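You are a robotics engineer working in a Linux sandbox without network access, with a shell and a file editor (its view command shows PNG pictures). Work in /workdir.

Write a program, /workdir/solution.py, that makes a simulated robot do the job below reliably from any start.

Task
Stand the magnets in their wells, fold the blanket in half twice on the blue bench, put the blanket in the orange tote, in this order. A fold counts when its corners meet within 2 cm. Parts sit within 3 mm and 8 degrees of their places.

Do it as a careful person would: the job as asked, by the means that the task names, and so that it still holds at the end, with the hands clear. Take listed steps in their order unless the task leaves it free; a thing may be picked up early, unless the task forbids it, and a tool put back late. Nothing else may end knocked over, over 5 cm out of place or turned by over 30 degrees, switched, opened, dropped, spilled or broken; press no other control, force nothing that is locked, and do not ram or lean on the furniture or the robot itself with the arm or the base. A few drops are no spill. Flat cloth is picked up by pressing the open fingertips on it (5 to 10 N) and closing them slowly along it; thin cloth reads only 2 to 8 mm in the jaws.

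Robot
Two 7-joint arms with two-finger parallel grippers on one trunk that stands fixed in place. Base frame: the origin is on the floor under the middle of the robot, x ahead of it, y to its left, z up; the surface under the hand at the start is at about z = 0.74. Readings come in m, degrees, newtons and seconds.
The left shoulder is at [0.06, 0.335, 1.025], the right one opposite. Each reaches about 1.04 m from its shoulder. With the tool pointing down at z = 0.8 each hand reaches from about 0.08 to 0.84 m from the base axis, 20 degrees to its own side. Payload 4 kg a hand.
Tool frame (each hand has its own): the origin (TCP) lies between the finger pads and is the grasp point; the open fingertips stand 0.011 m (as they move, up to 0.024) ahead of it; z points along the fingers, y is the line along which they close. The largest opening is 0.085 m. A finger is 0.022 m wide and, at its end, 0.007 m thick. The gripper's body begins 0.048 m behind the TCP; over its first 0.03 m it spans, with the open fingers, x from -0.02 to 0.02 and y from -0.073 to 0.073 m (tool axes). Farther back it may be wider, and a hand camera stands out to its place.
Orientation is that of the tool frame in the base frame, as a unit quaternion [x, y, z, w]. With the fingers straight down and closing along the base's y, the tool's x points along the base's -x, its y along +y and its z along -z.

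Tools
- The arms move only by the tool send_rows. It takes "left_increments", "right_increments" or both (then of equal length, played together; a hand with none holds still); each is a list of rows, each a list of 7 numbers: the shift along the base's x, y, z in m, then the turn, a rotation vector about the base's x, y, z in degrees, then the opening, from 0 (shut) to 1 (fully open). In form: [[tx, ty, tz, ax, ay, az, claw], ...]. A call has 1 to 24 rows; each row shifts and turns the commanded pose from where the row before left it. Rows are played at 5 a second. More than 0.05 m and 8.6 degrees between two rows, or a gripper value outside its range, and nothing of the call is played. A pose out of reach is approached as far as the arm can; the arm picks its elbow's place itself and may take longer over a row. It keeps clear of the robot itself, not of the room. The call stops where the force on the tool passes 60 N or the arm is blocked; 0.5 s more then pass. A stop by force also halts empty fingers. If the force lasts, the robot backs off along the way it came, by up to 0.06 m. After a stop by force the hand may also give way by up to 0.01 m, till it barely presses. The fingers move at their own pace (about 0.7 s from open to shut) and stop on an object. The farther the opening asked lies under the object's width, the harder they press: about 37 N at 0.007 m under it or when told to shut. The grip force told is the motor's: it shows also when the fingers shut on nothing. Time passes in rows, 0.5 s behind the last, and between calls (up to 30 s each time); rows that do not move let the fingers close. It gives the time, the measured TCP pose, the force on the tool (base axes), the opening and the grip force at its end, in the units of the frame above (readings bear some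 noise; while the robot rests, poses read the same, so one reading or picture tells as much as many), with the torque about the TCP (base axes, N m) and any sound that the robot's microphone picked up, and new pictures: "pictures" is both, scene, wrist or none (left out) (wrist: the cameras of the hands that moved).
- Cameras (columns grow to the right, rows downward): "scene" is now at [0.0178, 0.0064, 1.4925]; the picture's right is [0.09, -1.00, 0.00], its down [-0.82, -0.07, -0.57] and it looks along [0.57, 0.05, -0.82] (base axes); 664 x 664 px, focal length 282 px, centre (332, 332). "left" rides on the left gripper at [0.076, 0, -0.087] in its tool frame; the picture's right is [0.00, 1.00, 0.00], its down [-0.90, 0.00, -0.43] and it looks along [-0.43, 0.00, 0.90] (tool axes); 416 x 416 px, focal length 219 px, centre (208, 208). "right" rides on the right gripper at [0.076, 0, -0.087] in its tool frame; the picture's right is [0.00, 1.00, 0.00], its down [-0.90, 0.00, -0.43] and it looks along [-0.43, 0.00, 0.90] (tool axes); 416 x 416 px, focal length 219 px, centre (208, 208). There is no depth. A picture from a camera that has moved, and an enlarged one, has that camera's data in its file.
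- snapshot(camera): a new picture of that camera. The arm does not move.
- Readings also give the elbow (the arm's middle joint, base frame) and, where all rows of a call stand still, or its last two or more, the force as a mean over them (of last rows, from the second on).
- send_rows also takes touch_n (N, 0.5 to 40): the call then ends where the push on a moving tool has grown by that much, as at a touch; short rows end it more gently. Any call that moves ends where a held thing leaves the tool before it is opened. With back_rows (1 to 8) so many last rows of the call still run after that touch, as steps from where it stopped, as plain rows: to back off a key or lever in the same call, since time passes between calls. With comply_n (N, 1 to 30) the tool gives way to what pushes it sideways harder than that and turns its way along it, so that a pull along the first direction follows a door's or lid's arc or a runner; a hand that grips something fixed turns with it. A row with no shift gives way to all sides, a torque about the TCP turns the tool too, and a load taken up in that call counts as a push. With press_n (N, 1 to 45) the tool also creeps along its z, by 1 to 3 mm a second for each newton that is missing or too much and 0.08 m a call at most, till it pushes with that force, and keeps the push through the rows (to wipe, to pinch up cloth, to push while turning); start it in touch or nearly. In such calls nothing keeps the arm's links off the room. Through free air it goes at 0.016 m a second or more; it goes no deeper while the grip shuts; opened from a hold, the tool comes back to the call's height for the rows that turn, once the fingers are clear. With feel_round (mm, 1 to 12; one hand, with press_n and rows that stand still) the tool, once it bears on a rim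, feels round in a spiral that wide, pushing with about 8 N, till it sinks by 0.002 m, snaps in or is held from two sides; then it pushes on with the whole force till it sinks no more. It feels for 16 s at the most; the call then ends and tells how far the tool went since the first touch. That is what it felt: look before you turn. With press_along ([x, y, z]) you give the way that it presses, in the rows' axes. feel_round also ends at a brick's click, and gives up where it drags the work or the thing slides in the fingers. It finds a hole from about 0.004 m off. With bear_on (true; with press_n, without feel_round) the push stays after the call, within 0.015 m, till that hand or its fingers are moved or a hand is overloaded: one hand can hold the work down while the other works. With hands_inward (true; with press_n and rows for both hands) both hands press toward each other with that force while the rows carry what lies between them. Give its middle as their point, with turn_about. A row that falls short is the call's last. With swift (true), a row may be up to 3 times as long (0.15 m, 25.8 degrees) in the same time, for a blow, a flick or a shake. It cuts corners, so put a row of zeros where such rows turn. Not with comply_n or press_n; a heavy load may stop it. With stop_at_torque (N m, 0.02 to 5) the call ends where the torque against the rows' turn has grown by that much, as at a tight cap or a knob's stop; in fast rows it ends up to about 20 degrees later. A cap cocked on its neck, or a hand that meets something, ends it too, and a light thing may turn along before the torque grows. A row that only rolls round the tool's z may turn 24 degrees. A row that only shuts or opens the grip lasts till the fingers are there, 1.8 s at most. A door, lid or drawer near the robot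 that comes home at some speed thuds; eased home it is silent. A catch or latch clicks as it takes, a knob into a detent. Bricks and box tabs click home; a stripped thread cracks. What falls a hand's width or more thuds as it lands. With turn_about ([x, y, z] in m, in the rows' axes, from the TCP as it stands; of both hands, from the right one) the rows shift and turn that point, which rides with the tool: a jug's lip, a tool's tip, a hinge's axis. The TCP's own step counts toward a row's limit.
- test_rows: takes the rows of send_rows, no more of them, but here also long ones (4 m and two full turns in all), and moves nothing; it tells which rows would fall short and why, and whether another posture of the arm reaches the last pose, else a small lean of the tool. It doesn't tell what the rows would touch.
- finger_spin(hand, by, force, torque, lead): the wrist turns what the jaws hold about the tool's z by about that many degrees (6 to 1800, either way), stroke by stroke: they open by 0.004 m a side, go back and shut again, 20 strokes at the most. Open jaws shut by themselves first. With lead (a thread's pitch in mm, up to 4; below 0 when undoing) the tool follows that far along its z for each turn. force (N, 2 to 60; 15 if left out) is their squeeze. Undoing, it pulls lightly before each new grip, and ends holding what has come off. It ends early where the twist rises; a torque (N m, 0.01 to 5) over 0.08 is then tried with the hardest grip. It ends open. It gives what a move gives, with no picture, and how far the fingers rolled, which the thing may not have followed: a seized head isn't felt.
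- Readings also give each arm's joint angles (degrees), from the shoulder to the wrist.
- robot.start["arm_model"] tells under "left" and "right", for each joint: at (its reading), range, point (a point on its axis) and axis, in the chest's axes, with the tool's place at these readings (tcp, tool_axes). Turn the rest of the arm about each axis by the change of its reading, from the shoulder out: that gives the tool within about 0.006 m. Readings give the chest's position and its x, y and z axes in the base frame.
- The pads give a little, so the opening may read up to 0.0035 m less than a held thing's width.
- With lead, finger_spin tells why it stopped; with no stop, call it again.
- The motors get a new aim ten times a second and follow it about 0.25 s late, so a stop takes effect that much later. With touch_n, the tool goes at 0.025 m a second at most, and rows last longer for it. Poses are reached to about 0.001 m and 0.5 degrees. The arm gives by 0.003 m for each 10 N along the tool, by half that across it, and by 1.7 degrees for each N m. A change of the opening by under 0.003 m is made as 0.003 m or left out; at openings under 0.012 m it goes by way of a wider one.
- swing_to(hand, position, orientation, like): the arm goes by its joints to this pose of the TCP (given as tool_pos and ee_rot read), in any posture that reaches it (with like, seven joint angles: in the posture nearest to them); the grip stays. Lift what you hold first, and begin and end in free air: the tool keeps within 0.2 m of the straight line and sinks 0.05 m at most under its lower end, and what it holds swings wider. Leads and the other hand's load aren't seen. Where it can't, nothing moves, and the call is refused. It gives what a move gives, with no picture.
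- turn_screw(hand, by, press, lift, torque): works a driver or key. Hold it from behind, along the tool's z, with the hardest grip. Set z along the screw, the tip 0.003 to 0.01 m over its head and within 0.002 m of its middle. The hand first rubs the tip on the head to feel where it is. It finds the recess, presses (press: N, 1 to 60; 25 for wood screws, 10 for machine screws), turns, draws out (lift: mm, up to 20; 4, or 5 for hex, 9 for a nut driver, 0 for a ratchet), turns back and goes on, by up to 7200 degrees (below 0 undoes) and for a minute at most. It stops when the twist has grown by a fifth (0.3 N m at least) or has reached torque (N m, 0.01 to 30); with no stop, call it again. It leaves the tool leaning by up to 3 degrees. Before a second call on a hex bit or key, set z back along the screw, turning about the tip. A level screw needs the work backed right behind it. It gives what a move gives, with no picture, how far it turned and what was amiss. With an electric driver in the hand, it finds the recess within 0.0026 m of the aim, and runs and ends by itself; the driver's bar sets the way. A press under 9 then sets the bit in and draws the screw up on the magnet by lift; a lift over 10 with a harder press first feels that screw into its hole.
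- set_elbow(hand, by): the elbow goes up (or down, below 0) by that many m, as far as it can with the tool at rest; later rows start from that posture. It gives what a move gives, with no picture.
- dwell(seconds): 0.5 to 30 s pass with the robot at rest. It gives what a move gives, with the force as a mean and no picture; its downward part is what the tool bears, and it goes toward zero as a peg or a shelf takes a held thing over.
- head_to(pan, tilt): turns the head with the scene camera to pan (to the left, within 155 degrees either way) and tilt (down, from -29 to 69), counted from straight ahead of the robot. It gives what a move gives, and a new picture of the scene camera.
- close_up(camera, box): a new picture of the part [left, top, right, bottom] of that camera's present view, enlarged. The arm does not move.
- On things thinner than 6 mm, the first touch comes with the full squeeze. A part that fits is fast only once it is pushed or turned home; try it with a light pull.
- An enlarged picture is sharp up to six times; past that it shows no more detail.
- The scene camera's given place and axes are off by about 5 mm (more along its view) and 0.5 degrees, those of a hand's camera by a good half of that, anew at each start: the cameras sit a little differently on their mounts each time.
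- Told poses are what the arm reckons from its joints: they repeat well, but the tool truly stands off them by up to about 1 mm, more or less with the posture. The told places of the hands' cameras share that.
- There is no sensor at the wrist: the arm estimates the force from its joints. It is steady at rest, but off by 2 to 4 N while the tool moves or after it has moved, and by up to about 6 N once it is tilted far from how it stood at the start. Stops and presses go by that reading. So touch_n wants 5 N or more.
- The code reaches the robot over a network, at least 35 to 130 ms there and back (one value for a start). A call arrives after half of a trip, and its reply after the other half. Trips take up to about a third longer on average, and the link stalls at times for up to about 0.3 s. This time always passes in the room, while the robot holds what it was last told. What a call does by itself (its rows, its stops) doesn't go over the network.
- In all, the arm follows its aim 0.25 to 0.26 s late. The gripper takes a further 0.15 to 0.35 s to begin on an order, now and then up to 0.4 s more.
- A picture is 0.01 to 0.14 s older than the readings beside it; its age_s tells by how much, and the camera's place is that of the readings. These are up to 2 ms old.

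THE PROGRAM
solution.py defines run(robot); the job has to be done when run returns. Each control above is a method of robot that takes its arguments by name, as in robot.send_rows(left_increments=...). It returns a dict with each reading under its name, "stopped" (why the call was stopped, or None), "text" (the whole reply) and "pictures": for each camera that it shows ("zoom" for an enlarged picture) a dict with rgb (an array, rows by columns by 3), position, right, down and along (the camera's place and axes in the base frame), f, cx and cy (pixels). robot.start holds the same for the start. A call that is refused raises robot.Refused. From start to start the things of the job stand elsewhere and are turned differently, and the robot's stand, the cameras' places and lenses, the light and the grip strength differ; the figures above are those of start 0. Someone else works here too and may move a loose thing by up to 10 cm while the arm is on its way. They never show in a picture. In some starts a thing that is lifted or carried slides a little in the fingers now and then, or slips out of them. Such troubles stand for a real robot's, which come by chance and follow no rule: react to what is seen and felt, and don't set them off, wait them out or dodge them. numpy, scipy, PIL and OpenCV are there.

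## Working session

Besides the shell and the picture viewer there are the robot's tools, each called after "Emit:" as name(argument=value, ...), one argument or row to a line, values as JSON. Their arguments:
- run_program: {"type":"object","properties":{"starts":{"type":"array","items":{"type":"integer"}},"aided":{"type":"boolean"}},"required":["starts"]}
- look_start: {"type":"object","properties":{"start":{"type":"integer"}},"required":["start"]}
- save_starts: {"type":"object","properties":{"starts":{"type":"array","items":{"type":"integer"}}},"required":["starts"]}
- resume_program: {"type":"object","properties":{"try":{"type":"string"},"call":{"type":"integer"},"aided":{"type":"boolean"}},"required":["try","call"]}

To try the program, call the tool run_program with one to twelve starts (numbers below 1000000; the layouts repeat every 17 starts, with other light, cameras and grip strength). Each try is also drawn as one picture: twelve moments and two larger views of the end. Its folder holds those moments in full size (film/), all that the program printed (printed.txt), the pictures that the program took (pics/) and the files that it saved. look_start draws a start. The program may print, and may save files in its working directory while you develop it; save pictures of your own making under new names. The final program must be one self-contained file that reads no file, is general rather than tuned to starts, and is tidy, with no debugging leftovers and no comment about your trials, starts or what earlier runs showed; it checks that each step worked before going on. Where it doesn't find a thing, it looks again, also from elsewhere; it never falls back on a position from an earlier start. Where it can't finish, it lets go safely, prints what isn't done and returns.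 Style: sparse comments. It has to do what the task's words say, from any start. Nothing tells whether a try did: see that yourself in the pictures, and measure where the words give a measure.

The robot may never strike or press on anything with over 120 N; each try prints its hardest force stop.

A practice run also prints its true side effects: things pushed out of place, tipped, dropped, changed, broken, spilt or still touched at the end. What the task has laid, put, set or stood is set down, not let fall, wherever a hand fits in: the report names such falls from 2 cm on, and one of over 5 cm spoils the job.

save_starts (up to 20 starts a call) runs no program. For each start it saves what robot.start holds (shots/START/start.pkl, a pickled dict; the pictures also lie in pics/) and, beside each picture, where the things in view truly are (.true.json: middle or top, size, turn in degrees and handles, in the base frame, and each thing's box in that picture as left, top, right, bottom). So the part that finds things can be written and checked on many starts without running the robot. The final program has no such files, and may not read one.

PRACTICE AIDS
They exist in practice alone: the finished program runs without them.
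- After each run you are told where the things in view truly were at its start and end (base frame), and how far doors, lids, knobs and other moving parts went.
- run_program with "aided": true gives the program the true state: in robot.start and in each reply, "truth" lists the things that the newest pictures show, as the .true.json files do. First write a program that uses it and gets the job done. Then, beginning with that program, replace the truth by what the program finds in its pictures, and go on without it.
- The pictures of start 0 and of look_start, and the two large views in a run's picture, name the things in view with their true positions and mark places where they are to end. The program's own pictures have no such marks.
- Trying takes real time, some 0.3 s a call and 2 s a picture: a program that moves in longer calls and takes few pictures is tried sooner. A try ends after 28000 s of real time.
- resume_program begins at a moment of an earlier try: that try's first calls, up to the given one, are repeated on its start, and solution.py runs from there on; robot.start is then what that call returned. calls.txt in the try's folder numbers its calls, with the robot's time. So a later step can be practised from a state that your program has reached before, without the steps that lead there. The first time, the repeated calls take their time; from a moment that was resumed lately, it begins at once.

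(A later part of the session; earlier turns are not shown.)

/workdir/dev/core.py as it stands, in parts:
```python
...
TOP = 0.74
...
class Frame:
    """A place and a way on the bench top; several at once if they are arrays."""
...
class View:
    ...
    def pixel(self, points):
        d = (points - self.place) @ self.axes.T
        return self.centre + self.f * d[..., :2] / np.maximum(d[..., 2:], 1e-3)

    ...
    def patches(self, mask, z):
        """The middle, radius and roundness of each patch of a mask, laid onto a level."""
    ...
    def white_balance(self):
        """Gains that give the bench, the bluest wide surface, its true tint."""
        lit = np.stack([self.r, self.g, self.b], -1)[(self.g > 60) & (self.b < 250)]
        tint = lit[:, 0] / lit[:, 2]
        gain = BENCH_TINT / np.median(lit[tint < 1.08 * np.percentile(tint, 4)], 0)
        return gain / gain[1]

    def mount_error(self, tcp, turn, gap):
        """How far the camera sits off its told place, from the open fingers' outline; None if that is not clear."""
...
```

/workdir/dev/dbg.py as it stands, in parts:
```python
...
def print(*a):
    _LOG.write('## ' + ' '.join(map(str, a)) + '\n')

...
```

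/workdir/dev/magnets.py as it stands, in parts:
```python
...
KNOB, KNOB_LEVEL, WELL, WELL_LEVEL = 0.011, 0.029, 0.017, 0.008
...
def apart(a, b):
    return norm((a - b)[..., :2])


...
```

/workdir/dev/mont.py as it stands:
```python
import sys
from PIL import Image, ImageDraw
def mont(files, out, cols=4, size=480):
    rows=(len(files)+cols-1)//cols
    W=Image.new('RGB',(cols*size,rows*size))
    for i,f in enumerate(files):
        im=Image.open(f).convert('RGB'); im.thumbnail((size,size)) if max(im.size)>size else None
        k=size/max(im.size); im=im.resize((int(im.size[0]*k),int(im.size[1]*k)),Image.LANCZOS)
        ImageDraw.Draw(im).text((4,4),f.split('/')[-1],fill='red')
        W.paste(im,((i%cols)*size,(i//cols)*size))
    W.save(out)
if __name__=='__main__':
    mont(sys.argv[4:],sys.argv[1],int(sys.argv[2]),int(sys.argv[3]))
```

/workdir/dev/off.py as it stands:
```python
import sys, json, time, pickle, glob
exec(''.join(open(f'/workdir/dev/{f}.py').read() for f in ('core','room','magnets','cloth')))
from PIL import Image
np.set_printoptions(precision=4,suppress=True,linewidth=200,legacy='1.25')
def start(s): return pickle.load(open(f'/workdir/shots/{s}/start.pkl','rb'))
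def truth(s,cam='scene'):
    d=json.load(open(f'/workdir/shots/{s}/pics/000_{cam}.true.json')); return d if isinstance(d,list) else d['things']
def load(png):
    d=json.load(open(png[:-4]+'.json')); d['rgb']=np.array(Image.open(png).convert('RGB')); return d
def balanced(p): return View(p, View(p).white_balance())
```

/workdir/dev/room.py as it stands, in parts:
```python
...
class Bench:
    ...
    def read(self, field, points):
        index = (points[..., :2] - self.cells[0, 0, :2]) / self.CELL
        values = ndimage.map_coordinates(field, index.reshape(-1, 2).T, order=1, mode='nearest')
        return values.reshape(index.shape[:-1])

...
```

```bash
cd /workdir; for s in 4 9 18; do echo == $s; grep -E '^## (well|height|felt|seated|setback|plan|knob|miss|shift|RESULT|bench|Trace)|Error|Setback' runs/038_start$s/log.txt | cut -c1-150 | sed 's/np.float64//g; s/np.int64//g'; done | head -150
```

```text
== 4
## shift left None [0.952 1.    0.991]
## shift right [-0.002 -0.001 -0.004] [0.968 1.    1.018]
## plan ((0.22913499426990658), 'right', (-25), (239.72550201416016), (-45.27449798583984))
## knob [ 0.118 -0.631  0.769] [-0.001  0.001 -0.004]
## miss [-0.     0.001 -0.001] 0.022
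## setback a magnet or its well is not where it was seen
## plan ((0.25141411642901185), 'right', (-25), (239.82867431640625), (-45.17132568359374))
## knob [ 0.119 -0.632  0.769] [-0.001  0.001 -0.004]
## miss [ 0.     0.    -0.001] 0.022
## setback a magnet or its well is not where it was seen
## plan ((0.2316573899318468), 'right', (-25), (239.67713928222656), (-45.32286071777343))
## knob [ 0.12  -0.632  0.769] [-0.001  0.002 -0.004]
## miss [ 0.  0. -0.] 0.0216
## setback a magnet or its well is not where it was seen
## plan ((0.229196651977135), 'right', (-25), (239.67952346801758), (-45.320476531982415))
## knob [ 0.12  -0.633  0.769] [-0.001  0.001 -0.004]
## miss [-0.     0.001 -0.   ] 0.0216
## well [ 0.28  -0.461  0.748] off [-0.    -0.    -0.016]
## height 1.9227465775872865e-05 [ 0.  0. -0.]
## seated True [0.001 0.002 0.025]
## plan ((0.22212631644318487), 'right', (-25), (269.2977828979492), (-45.702217102050774))
## knob [ 0.055 -0.617  0.769] [-0.002 -0.    -0.004]
## miss [ 0. -0. -0.] 0.022
## well [ 0.25  -0.49   0.748] off [ 0.     0.    -0.015]
## height 0.0004917680167026983 [-0.  0. -0.]
## seated True [-0.001 -0.     0.025]
## plan ((0.22135797766882206), 'right', (-25), (269.42263412475586), (-45.57736587524413))
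## knob [ 0.088 -0.682  0.769] [-0.003 -0.002 -0.004]
## miss [-0.  0. -0.] 0.022
## well [ 0.219 -0.521  0.748] off [-0.    -0.    -0.016]
## height 0.0005088791070275711 [-0.    -0.    -0.001]
## seated True [-0.     0.001  0.025]
## plan ((0.20530549661364805), 'right', (-25), (284.48259353637695), (-45.51740646362304))
## knob [ 0.172 -0.711  0.769] [-0.001 -0.001 -0.004]
## miss [ 0.  0. -0.] 0.022
## well [ 0.188 -0.552  0.748] off [-0.    -0.    -0.016]
## height 0.0003313652995863281 [-0. -0. -0.]
## seated True [-0.     0.     0.025]
## plan ((0.2277896327202887), 'right', (-25), (-15.658927917480462), (-45.65892791748046))
## knob [ 0.293 -0.823  0.769] [ 0.002 -0.004 -0.004]
## miss [0.    0.    0.001] 0.022
## well [ 0.157 -0.583  0.748] off [-0.001 -0.    -0.016]
## height -0.0004519341197773974 [-0.001 -0.     0.   ]
## seated True [-0.002 -0.001  0.025]
## RESULT True
## shift left None [0.952 1.    0.991]
## bench -44.49980100107115 ((-0.21085957405835576), (0.45730324948779977)) ((0.10572327863580873), (0.4112748
== 9
## shift left None [1.058 1.    0.968]
## shift right [-0.002  0.001  0.004] [1.006 1.    0.995]
## plan ((0.12704234767737022), 'right', (-20), (315.00087428599363), (0.0008742859936372582))
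## knob [ 0.336 -0.681  0.769] [-0.002 -0.002 -0.004]
## miss [-0.001  0.     0.   ] 0.0216
## well [ 0.325 -0.472  0.748] off [ 0.     0.    -0.016]
## height 0.009673152871721546 [-0.001  0.    -0.01 ]
## felt -3.8535273393813796e-05 [ 0. -0.  0.]
## seated True [-0.001  0.     0.025]
## plan ((0.09818105923444012), 'right', (-15), (314.98677825927734), (-0.013221740722650921))
## knob [ 0.451 -0.679  0.769] [ 0.    -0.001 -0.004]
## miss [ 0. -0. -0.] 0.0216
## well [ 0.325 -0.515  0.748] off [-0.     0.    -0.015]
## height 0.00023564998958591765 [ 0.  0. -0.]
## seated True [-0.001 -0.     0.025]
## plan ((0.06876863873699526), 'right', (-10), (329.9603958129883), (-0.03960418701171342))
## knob [ 0.514 -0.681  0.769] [ 0.002 -0.002 -0.004]
## miss [ 0.    -0.001  0.   ] 0.0216
## well [ 0.325 -0.559  0.748] off [ 0.     0.    -0.016]
## height -9.512329888250459e-05 [0. 0. 0.]
## seated True [-0.001  0.     0.025]
## plan ((0.23347132816197458), 'right', (10), (329.9939956665039), (-0.006004333496088421))
## knob [ 0.698 -0.604  0.769] [ 0.005 -0.001 -0.004]
## miss [-0.  0. -0.] 0.0219
## well [ 0.325 -0.603  0.748] off [-0.    -0.    -0.016]
## height 0.0005881017952268364 [ 0.    -0.    -0.001]
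## seated True [ 0.    -0.001  0.025]
## RESULT True
## shift left None [1.058 1.    0.968]
## bench -0.05514396211520989 ((-0.21257686531450323), (0.5200022820616542)) ((0.07669167124146824), (0.409408
== 18
## shift left None [0.97  1.    1.032]
## shift right [-0.002  0.002  0.003] [0.943 1.    1.056]
## plan ((0.1324229827517312), 'right', (-20), (0.16694955527782973), (0.16694955527782973))
## knob [ 0.352 -0.42   0.769] [-0.003 -0.    -0.004]
## miss [-0.  0. -0.] 0.0216
## well [ 0.377 -0.177  0.748] off [-0.     0.    -0.016]
## height 0.010473170107337837 [-0.    0.   -0.01]
## felt 0.00047411635440208766 [ 0.003  0.001 -0.   ]
## seated True [-0.003  0.001  0.025]
## knob [ 0.374 -0.175  0.773] [-0.  0.  0.]
## miss [ 0.001 -0.    -0.005] 0.0216
## well [ 0.377 -0.175  0.748] off [-0.    -0.    -0.016]
## height 0.015589172573681198 [-0.    -0.    -0.016]
## felt 0.0053745343852446 [ 0.001  0.004 -0.005]
## seated False [-0.001 -0.004  0.025]
## knob [ 0.376 -0.179  0.773] [ 0.  0. -0.]
## miss [-0.    -0.    -0.005] 0.0216
## well [ 0.381 -0.177  0.748] off [-0.    -0.    -0.016]
## height 0.015589126049962099 [-0.    -0.    -0.016]
## felt 0.005341068130612303 [-0.005  0.004 -0.005]
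## seated False [ 0.006 -0.003  0.025]
## plan ((0.06105677562351882), 'right', (-10), (345.0176121369004), (0.017612136900430286))
## knob [ 0.464 -0.436  0.769] [-0.001  0.    -0.004]
## miss [-0.  0. -0.] 0.0216
## well [ 0.388 -0.224  0.748] off [-0.001 -0.    -0.016]
## height 0.0097719325285055 [-0.   -0.   -0.01]
## felt 0.00031311381547505235 [ 0.002 -0.005 -0.   ]
## seated True [-0.003  0.006  0.025]
## knob [ 0.386 -0.218  0.773] [ 0.  0. -0.]
## miss [-0. -0.  0.] 0.0216
## well [ 0.386 -0.218  0.748] off [ 0.    -0.001 -0.016]
## height 0.00940468502787406 [ 0.    -0.    -0.009]
## felt -0.0002783157055411545 [ 0.001 -0.007  0.   ]
## seated True [-0.001  0.007  0.025]
## knob [ 0.385 -0.211  0.773] [ 0. -0. -0.]
## miss [ 0. -0.  0.] 0.0216
## well [ 0.387 -0.212  0.748] off [ 0.001  0.    -0.016]
## height -0.00031185053205340374 [0.001 0.    0.   ]
## seated True [-0.001  0.     0.025]
## plan ((0.06728750009784269), 'right', (-15), (-2.1703491210937447), (-2.1703491210937447))
## knob [ 0.575 -0.422  0.769] [ 0.    -0.001 -0.004]
## setback missed the magnet
## plan ((0.1400532676728411), 'right', (-15), (282.84850311279297), (-2.151496887207026))
## knob [ 0.515 -0.409  0.769] [-0.001  0.001 -0.004]
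## miss [-0.001 -0.001  0.   ] 0.0216
## well [ 0.384 -0.255  0.748] off [ 0.     0.    -0.016]
## height 6.213296810886337e-05 [ 0.001  0.    -0.   ]
## seated True [-0.001 -0.     0.025]
## plan ((0.14459668071866527), 'right', (-15), (282.81392669677734), (-2.186073303222651))
## knob [ 0.646 -0.45   0.769] [ 0.001 -0.001 -0.004]
## miss [ 0.001  0.001 -0.001] 0.0216
## well [ 0.383 -0.299  0.748] off [-0.    -0.    -0.016]
## height 0.010849458527188105 [-0.    -0.    -0.011]
## felt 0.0005279334302145111 [-0.004  0.004 -0.001]
## seated True [ 0.004 -0.003  0.025]
## knob [ 0.387 -0.303  0.773] [-0.  0.  0.]
## miss [0. 0. 0.] 0.0216
## well [ 0.389 -0.301  0.748] off [-0.    -0.    -0.015]
## height 0.009749173293757574 [-0.   -0.   -0.01]
## felt -0.00042584108551535493 [0.001 0.002 0.   ]
## seated True [-0.001 -0.001  0.025]
## plan ((0.4378474340294919), 'right', (15), (-1.7164001464843697), (268.2835998535156))
## knob [ 0.78  -0.303  0.769] [ 0.004 -0.    -0.004]
## miss [ 0. -0. -0.] 0.022
## well [ 0.386 -0.345  0.748] off [-0.     0.001 -0.016]
## height 0.0004296801839026587 [-0.     0.001 -0.   ]
## seated True [-0.     0.001  0.025]
## RESULT True
## shift left None [0.97  1.    1.032]
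## bench 0.21327674353864268 ((-0.22818140455957786), (0.37381929025425353)) ((0.07665119637835603), (0.416049
```

```bash
cd /workdir; for s in 4 9 18; do ls runs/038_start$s/pics | grep png | head -16 | tr '\n' ' '; echo; grep -n -E "centre_on<put|survey_tote" runs/038_start$s/log.txt | head -6 | cut -c1-120; done; grep -E "^## (survey|tote)" -A4 runs/038_start9/log.txt | head -30 | cut -c1-150; tail -60 runs/038_start0/log.txt | grep -E '^##' | cut -c1-200
```

```text
000_left.png 000_right.png 000_scene.png 005_left.png 006_right.png 007_scene.png 009_right.png 012_right.png 018_right.png 029_right.png 031_right.png 038_right.png 049_right.png 051_right.png 058_right.png 069_right.png 
10:[6] send_rows reach<survey_tote<survey t=15.4 real=14  | l [0.512 0.119 1.06 ] F[-0.5, -2.7, -0.9] gap 0.0852 g0.1 q[
11:[7] snapshot look<survey_tote<survey t=None real=14 right
31:[14] send_rows view_from<centre_on<put t=30.4 real=32 right | r [ 0.239 -0.421  0.804] F[1.3, 1.3, 0.2] gap 0.022 g28
39:[20] send_rows rise<survey_tote<survey t=43.2 real=50  | r [ 0.122 -0.629  0.819] F[-0.3, 1.6, -0.3] gap 0.0312 g0.1 
40:[21] send_rows reach<survey_tote<survey t=46.8 real=54  | l [0.511 0.12  1.06 ] F[0.9, -1.6, -1.1] gap 0.0852 g0.2 q[
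41:[22] snapshot look<survey_tote<survey t=None real=55 right
000_left.png 000_right.png 000_scene.png 005_left.png 006_right.png 007_scene.png 009_right.png 011_right.png 018_right.png 026_right.png 029_right.png 031_right.png 037_right.png 044_right.png 047_right.png 049_right.png 
10:[6] send_rows reach<survey_tote<survey t=17.4 real=17  | l [0.558 0.379 1.06 ] F[3.3, 0.8, -0.1] gap 0.0852 g0.2 q[-1
11:[7] snapshot look<survey_tote<survey t=None real=17 right
28:[14] send_rows view_from<centre_on<put t=31.0 real=34 right | r [ 0.258 -0.472  0.805] F[-0.3, -0.1, 0.9] gap 0.0216 
42:[21] send_rows reach<survey_tote<survey t=45.6 real=52  | l [0.558 0.379 1.06 ] F[0.7, -0.1, -1.4] gap 0.0852 g0.1 q[
43:[22] snapshot look<survey_tote<survey t=None real=53 right
61:[29] send_rows view_from<centre_on<put t=59.1 real=71 right | r [ 0.252 -0.515  0.806] F[-0.3, -0.5, 0.7] gap 0.0216 
000_left.png 000_right.png 000_scene.png 005_left.png 006_right.png 007_scene.png 009_right.png 012_right.png 018_right.png 026_right.png 027_right.png 033_right.png 041_right.png 042_right.png 048_right.png 056_right.png 
10:[6] send_rows reach<survey_tote<survey t=17.8 real=18  | l [0.56  0.336 1.06 ] F[1.2, 0.6, -0.5] gap 0.0852 g0.0 q[ 2
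11:[7] snapshot look<survey_tote<survey t=None real=19 right
31:[14] send_rows view_from<centre_on<put t=30.9 real=33 right | r [ 0.309 -0.177  0.805] F[2.4, -4.1, -1.1] gap 0.0216 
53:[26] send_rows view_from<centre_on<put t=52.4 real=62 right | r [ 0.311 -0.177  0.805] F[2.4, -1.7, -0.8] gap 0.0216 
75:[38] send_rows view_from<centre_on<put t=77.2 real=106 right | r [ 0.31  -0.175  0.805] F[1.5, -0.2, -0.9] gap 0.0216
89:[45] send_rows reach<survey_tote<survey t=94.7 real=137  | l [0.56  0.336 1.06 ] F[0.1, 0.3, -1.3] gap 0.0852 g0.1 q[
## tote [ 0.471 -0.515  0.74 ] 0.0008742859936372582 0.34578967094421387 0.22934383153915405 True
## survey [[-0.146 -0.044]
 [-0.145 -0.   ]
 [-0.146  0.043]] [[ 0.693 -0.602  0.773]
 [ 0.513 -0.679  0.773]
 [ 0.45  -0.677  0.773]
--
## tote [ 0.471 -0.515  0.74 ] -0.013221740722650921 0.3456647992134094 0.2291160374879837 True
## survey [[-0.146 -0.044]
 [-0.145 -0.   ]
 [-0.146  0.043]
 [-0.147 -0.087]] [[ 0.693 -0.603  0.773]
 [ 0.513 -0.679  0.773]
--
## tote [ 0.471 -0.515  0.74 ] -0.03960418701171342 0.34565165638923645 0.22911271452903748 True
## survey [[-0.146 -0.044]
 [-0.145 -0.   ]
 [-0.146  0.043]
 [-0.147 -0.087]] [[ 0.693 -0.603  0.773]
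 [ 0.513 -0.679  0.773]
--
## tote [ 0.471 -0.515  0.74 ] -0.006004333496088421 0.3457801043987274 0.22922596335411072 True
## survey [[-0.146 -0.044]
 [-0.145 -0.   ]
 [-0.146  0.043]
 [-0.147 -0.087]] [[ 0.693 -0.603  0.773]
 [ 0.327 -0.56   0.773]
--
## tote [ 0.471 -0.516  0.74 ] 0.12507848441601332 0.34568557143211365 0.22904503345489502 True
## survey [[-0.146 -0.044]
## plan (np.float64(0.4929755426921102), 'right', np.int64(30), np.float64(15.090474195778377), np.float64(90.09047419577837))
## knob [ 0.854 -0.202  0.769] [ 0.008 -0.001 -0.004]
## setback missed the magnet
## tote [ 0.619 -0.115  0.74 ] 0.1147863119840693 0.3433215320110321 0.22769159078598022 True
## survey [[-0.145  0.09 ]
## plan (np.float64(0.7817254655788312), 'right', np.int64(40), np.float64(15.11478631198407), np.float64(90.11478631198406))
## knob [ 0.92  -0.218  0.769] [ 0.01  -0.002 -0.004]
## miss [ 0.001  0.    -0.   ] 0.022
## well [ 0.473 -0.201  0.748] off [-0.    -0.    -0.016]
## height 0.00014731804618661748 [-0.  0. -0.]
## seated True [-0.001  0.001  0.025]
## tote [ 0.619 -0.115  0.74 ] -0.036514282226555395 0.3430252969264984 0.22747394442558289 True
## survey [[-0.145  0.09 ]
## RESULT True
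## shift left [-0.002  0.001 -0.003] [1.014 1.    0.972]
## bench 0.33867167126129516 (np.float64(-0.21860298349338297), np.float64(0.41704766099459295)) (np.float64(0.07298727009318913), np.float64(0.4071898234782256)) 0.292034766210778 (np.float64(-0.0002
```

```bash
cd /workdir; R=runs/038_start; python3 dev/mont.py v/a.png 4 416 ${R}4/pics/009_right.png ${R}4/pics/012_right.png ${R}4/pics/018_right.png ${R}9/pics/009_right.png ${R}9/pics/018_right.png ${R}18/pics/018_right.png ${R}18/pics/026_right.png ${R}18/pics/033_right.png ${R}9/pics/026_right.png ${R}0/pics/009_right.png ${R}0/pics/007_scene.png ${R}4/pics/005_left.png
```

```text
(no output)
```

View /workdir/v/a.png

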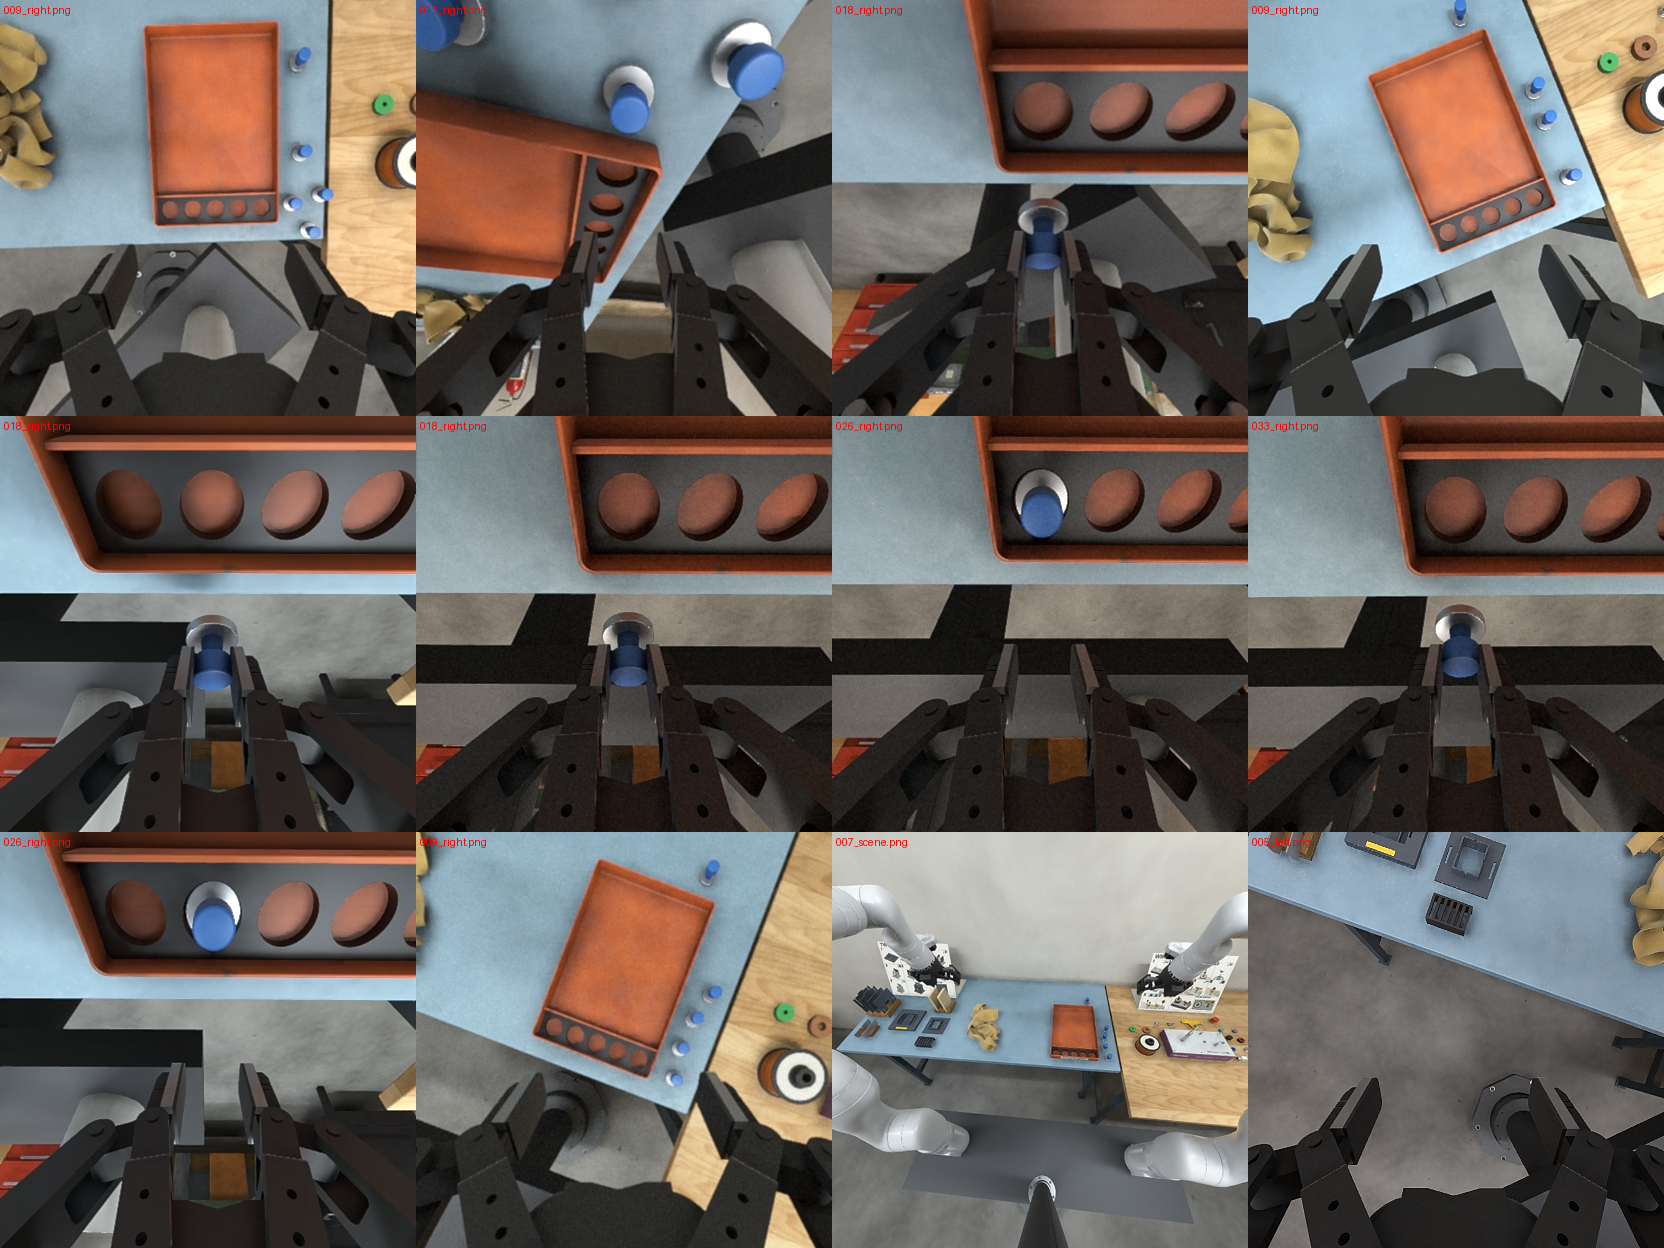

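```bash
cd /workdir; cat >> dev/off.py <<'E'
def tool_of(p, hand='right'):
    S=start(0); q=S['pictures'][hand]; R0=Rotation.from_quat(S[hand+'_ee_rot']).as_matrix()
    A0=np.array([q['right'],q['down'],q['along']]); A=np.array([p['right'],p['down'],p['along']])
    R=A.T@A0@R0; off=R0.T@(np.array(q['position'])-S[hand+'_tool_pos'])
    return np.array(p['position'])-R@off, Rotation.from_matrix(R)
def calibrated(run, hand='right'):
    fs=sorted(glob.glob(f'{run}/pics/*_{hand}.png'))[1:]
    gain=View(load(fs[0])).white_balance(); sh=[]
    for f in fs:
        p=load(f); x=View(p).mount_error(*tool_of(p,hand),0.0852)
        if x is not None: sh.append(x)
    return fs,gain,np.array(sh)
E
cat > /tmp/w.py <<'E'
exec(open('/workdir/dev/off.py').read())
def wells2(view,k=0.45,size=7,z=0.748):
    red=view.r-(view.g+view.b)/2
    m=(view.r>1.2*view.g)&(red>k*ndimage.maximum_filter(red,size))&(red>15)
    return [(p,r,o) for p,r,o in view.patches(m,z) if 0.6*WELL<r<1.3*WELL and o>0.7]
for s,c,az in ((0,(0.62,-0.115),0),(4,(0.322,-0.626),-45),(9,(0.47,-0.515),0),(18,(0.52,-0.265),0)):
    fs,gain,sh=calibrated(f'runs/038_start{s}'); print(s,(sh*1000).round(1))
    F=Frame(np.r_[c,TOP],az); W=F(-0.1455,0.0438*np.arange(-2,3)[:,None])
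    for f in fs[:14 if s!=18 else 6]:
        v=View(load(f),gain,sh[0]); out=''
        for k in (0.3,0.45,0.6):
            w=wells2(v,k)
            if not w: continue
            p,r,o=min(w,key=lambda x:abs(v.pixel(x[0])[0]-208)); e=p-W[apart(W,p).argmin()]
            out+=' | n%d e %s r %.1f o %.2f'%(len(w),(1000*np.array([e@F.ahead,e@F.left])).round(1),1000*r,o)
        if out: print('  ',f[-13:-10],'h %.2f'%(v.place[2]-TOP),'slant',np.degrees(np.arctan(np.array([(p-v.place)@F.ahead,(p-v.place)@F.left])/(v.place[2]-TOP))).round(),out)
E
python3 /tmp/w.py
```

```text
0 [[ 1.8  2.6 -0.9]]
   006 h 0.45 slant [-14.  31.]  | n2 e [-4.5 -1.6] r 15.2 o 0.95 | n2 e [-4.4 -2. ] r 13.8 o 0.98
   009 h 0.43 slant [-4.  0.]  | n5 e [-2.5 -2. ] r 18.1 o 0.97 | n5 e [-2.4 -1.8] r 16.7 o 0.95 | n5 e [-1.9 -1.9] r 15.4 o 0.93
   017 h 0.19 slant [ 2. 22.]  | n1 e [-2.4  0.8] r 16.9 o 0.96 | n2 e [-2.3  0.2] r 17.0 o 0.98 | n2 e [-2.5 -0.7] r 15.9 o 0.95
   023 h 0.18 slant [ 1. -0.]  | n4 e [-1.5  0.1] r 17.7 o 0.99 | n4 e [-1.6  0. ] r 17.4 o 0.99 | n4 e [-1.5  0. ] r 16.9 o 0.98
   030 h 0.19 slant [  0. -12.]  | n3 e [-1.4  1.2] r 17.4 o 0.99 | n3 e [-1.5  1.1] r 17.1 o 0.99 | n3 e [-0.9  1.3] r 16.2 o 0.94
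   033 h 0.43 slant [-6. -0.]  | n4 e [-2.4 -0.4] r 17.9 o 0.97 | n4 e [-2.3 -0.5] r 16.7 o 0.98 | n4 e [-1.9 -0.3] r 15.4 o 0.95
   035 h 0.19 slant [-15.  20.]  | n3 e [-3.4  1.2] r 16.9 o 0.98 | n3 e [-3.1  1.1] r 16.5 o 0.97 | n3 e [-2.9  0.9] r 15.7 o 0.96
   041 h 0.18 slant [0. 1.]  | n4 e [-1.8  1.3] r 17.7 o 0.99 | n4 e [-1.9  1.2] r 17.3 o 0.98 | n4 e [-1.7  1.2] r 16.7 o 0.96
   048 h 0.19 slant [  0. -13.]  | n3 e [-1.7  0.7] r 17.3 o 0.99 | n3 e [-1.8  0.7] r 17.0 o 0.98 | n3 e [-1.3  1. ] r 16.1 o 0.94
   051 h 0.43 slant [-6. -0.]  | n4 e [-2.9 -0.5] r 17.7 o 0.97 | n4 e [-2.7 -0. ] r 16.5 o 0.97 | n4 e [-2.4 -0.1] r 15.3 o 0.94
   053 h 0.19 slant [-30.  22.]  | n3 e [-4.   0.9] r 15.6 o 0.95 | n3 e [-2.7  1.2] r 14.2 o 0.95
   059 h 0.18 slant [-11.  -3.]  | n3 e [-2.3  1.5] r 16.8 o 0.85 | n3 e [-2.4  1.3] r 16.6 o 0.85 | n3 e [-2.3  1.3] r 16.1 o 0.87
4 [[-1.6  0.3 -3.9]
 [-1.5  0.3 -3.7]
 [-1.5  0.3 -3.8]
 [-1.5  0.2 -4. ]
 [-1.6  0.2 -4.7]
 [-1.6  0.2 -3.7]
 [-1.5  0.2 -3.7]
 [-1.5  0.3 -3.7]
 [-1.5  0.2 -3.8]]
   009 h 0.43 slant [-6. -2.]  | n6 e [-1.6 -0.5] r 17.9 o 0.98 | n6 e [-1.3 -0.2] r 16.8 o 0.98 | n6 e [-1.  -0.2] r 15.2 o 0.95
   012 h 0.15 slant [-10.  48.]  | n1 e [-2.7  2.9] r 15.4 o 0.91 | n2 e [-2.3  2. ] r 14.0 o 0.88 | n2 e [-2.3  1.7] r 13.1 o 0.87
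   018 h 0.13 slant [-25.  -0.]  | n3 e [-2.5 -0.3] r 16.3 o 0.93 | n3 e [-2.6 -0.3] r 16.3 o 0.93 | n3 e [-2.6 -0.4] r 15.9 o 0.93
   029 h 0.43 slant [-7. -1.]  | n5 e [-1.8 -0. ] r 17.8 o 0.99 | n5 e [-1.6 -0.1] r 16.6 o 0.97 | n5 e [-1.1 -0.1] r 15.4 o 0.98
   031 h 0.15 slant [-10.  47.]  | n3 e [-2.9  3. ] r 15.8 o 0.92 | n3 e [-2.4  2. ] r 14.2 o 0.90 | n3 e [-2.3  1.7] r 13.2 o 0.89
   038 h 0.13 slant [-25.  -0.]  | n3 e [-2.5 -0.2] r 16.4 o 0.92 | n3 e [-2.6 -0.2] r 16.3 o 0.92 | n3 e [-2.5 -0.4] r 16.0 o 0.89
   049 h 0.43 slant [-7. -1.]  | n5 e [-1.7 -0.6] r 17.9 o 0.99 | n5 e [-1.5 -0.6] r 16.6 o 0.97 | n6 e [-1.2 -0.4] r 15.1 o 0.97
   051 h 0.15 slant [-11.  47.]  | n3 e [-2.7  2.9] r 15.6 o 0.91 | n3 e [-2.3  2. ] r 14.1 o 0.89 | n3 e [-2.1  1.7] r 13.1 o 0.87
   058 h 0.13 slant [-25.  -0.]  | n3 e [-2.6 -0.2] r 16.3 o 0.93 | n3 e [-2.6 -0.2] r 16.2 o 0.93 | n3 e [-2.6 -0.3] r 15.9 o 0.93
   069 h 0.43 slant [-7. -1.]  | n6 e [-1.4 -0.2] r 17.8 o 0.98 | n6 e [-1.2 -0. ] r 16.7 o 0.96 | n6 e [-1.2 -0.2] r 15.3 o 0.95
   071 h 0.15 slant [-11.  48.]  | n2 e [-2.9  2.6] r 15.4 o 0.90 | n2 e [-2.6  1.9] r 13.9 o 0.88 | n2 e [-2.4  1.4] r 12.9 o 0.87
   077 h 0.14 slant [-25.   0.]  | n3 e [-2.6 -0.4] r 16.3 o 0.93 | n3 e [-2.6 -0.4] r 16.3 o 0.93 | n3 e [-2.5 -0.3] r 15.9 o 0.92
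   084 h 0.15 slant [-76.   1.]  | n2 e [-3.6  0.5] r 16.7 o 0.94 | n2 e [-3.6  0.5] r 16.7 o 0.94 | n3 e [-530.5    3.4] r 15.1 o 0.71
9 [[-2.2  1.3  4. ]
 [-2.2  1.3  3.9]
 [-2.2  1.3  3.6]
 [-2.2  1.3  4.2]
 [-2.2  1.4  4.3]
 [-2.2  1.4  4.3]]
   009 h 0.43 slant [-5.  4.]  | n5 e [0.2 0.4] r 18.1 o 0.99 | n5 e [0.5 0.5] r 17.0 o 0.98 | n5 e [0.6 0.4] r 16.0 o 1.00
   011 h 0.15 slant [-16.  43.]  | n4 e [-1.1  1.3] r 15.6 o 0.90 | n4 e [-0.2  0.3] r 14.2 o 0.90 | n3 e [0.1 0.2] r 13.3 o 0.89
   018 h 0.14 slant [-16.  -1.]  | n4 e [-1.2 -0.1] r 17.4 o 0.98 | n4 e [-1.3 -0.1] r 17.3 o 0.98 | n4 e [-1.1  0.1] r 16.9 o 0.96
   026 h 0.15 slant [-15.  15.]  | n3 e [-0.3  0.4] r 16.6 o 0.94 | n3 e [-0.4  0.4] r 16.6 o 0.94 | n3 e [-0.4  0.4] r 16.3 o 0.92
   029 h 0.43 slant [-6.  6.]  | n5 e [0.3 0.5] r 17.8 o 0.99 | n5 e [0.3 0.4] r 16.9 o 0.99 | n5 e [0.5 0.4] r 15.7 o 0.99
   031 h 0.16 slant [-73.  67.]  | n1 e [-398.1  115.2] r 16.3 o 0.86 | n1 e [-395.8  114.1] r 14.7 o 0.96 | n1 e [-396.2  113.9] r 12.8 o 0.87
   037 h 0.15 slant [-11.  -1.]  | n4 e [-0.7 -0.4] r 17.5 o 0.98 | n4 e [-0.7 -0.3] r 17.4 o 0.99 | n4 e [-0.6 -0.3] r 17.0 o 0.97
   044 h 0.16 slant [ -9. -16.]  | n3 e [-0.8 -1.7] r 17.2 o 0.98 | n3 e [-0.6 -1.8] r 17.0 o 0.95 | n3 e [-0.1 -1.4] r 16.3 o 0.90
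   047 h 0.43 slant [-6.  6.]  | n4 e [-0.1  0.3] r 17.7 o 0.98 | n4 e [0.1 0.3] r 16.9 o 1.00 | n4 e [0.2 0.3] r 15.7 o 0.98
   055 h 0.16 slant [-5. -1.]  | n3 e [-0.4 -0.7] r 17.6 o 0.99 | n3 e [-0.5 -0.7] r 17.4 o 0.99 | n2 e [-0.4 -0.7] r 17.1 o 0.99
   062 h 0.17 slant [ -4. -15.]  | n2 e [-510.9  -14.9] r 13.0 o 0.97 | n2 e [-511.1  -15.3] r 11.5 o 0.98 | n1 e [ 0.1 -1.7] r 16.5 o 0.92
   065 h 0.43 slant [-6.  6.]  | n3 e [-0.4  0.5] r 17.8 o 1.00 | n3 e [0.1 0.1] r 16.7 o 0.99 | n3 e [0.2 0.4] r 15.6 o 0.97
18 [[-2.3  2.4  2.8]
 [-2.2  2.4  2.4]]
   006 h 0.45 slant [-21.  26.]  | n1 e [-2.  -8.5] r 10.5 o 0.75 | n1 e [-0.6 -0.7] r 15.8 o 0.93 | n2 e [ 0.1 -0.9] r 13.4 o 0.96
   009 h 0.43 slant [-6.  1.]  | n5 e [-0.3 -0.1] r 17.8 o 0.98 | n5 e [0.1 0.2] r 16.6 o 0.99 | n5 e [0.5 0. ] r 15.3 o 0.96
   012 h 0.16 slant [-7. 23.]  | n1 e [-0.4  0.9] r 16.3 o 0.89 | n1 e [-0.4  1. ] r 16.2 o 0.89 | n1 e [-0.4  1.1] r 16.1 o 0.89
   018 h 0.14 slant [-16.  -1.]  | n3 e [-0.8  1.1] r 16.9 o 0.93 | n3 e [-1.   1.2] r 16.8 o 0.93 | n3 e [-1.   1.1] r 16.6 o 0.92
   026 h 0.16 slant [-15. -16.]  | n2 e [-0.9  1.9] r 17.0 o 0.96 | n2 e [-1.   1.9] r 17.0 o 0.96 | n2 e [-0.9  2.2] r 16.5 o 0.91
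   027 h 0.16 slant [-14. -17.]  | n2 e [-0.8  2.2] r 17.0 o 0.96 | n2 e [-0.9  2.2] r 17.0 o 0.95 | n2 e [-0.8  2.6] r 16.4 o 0.93
```

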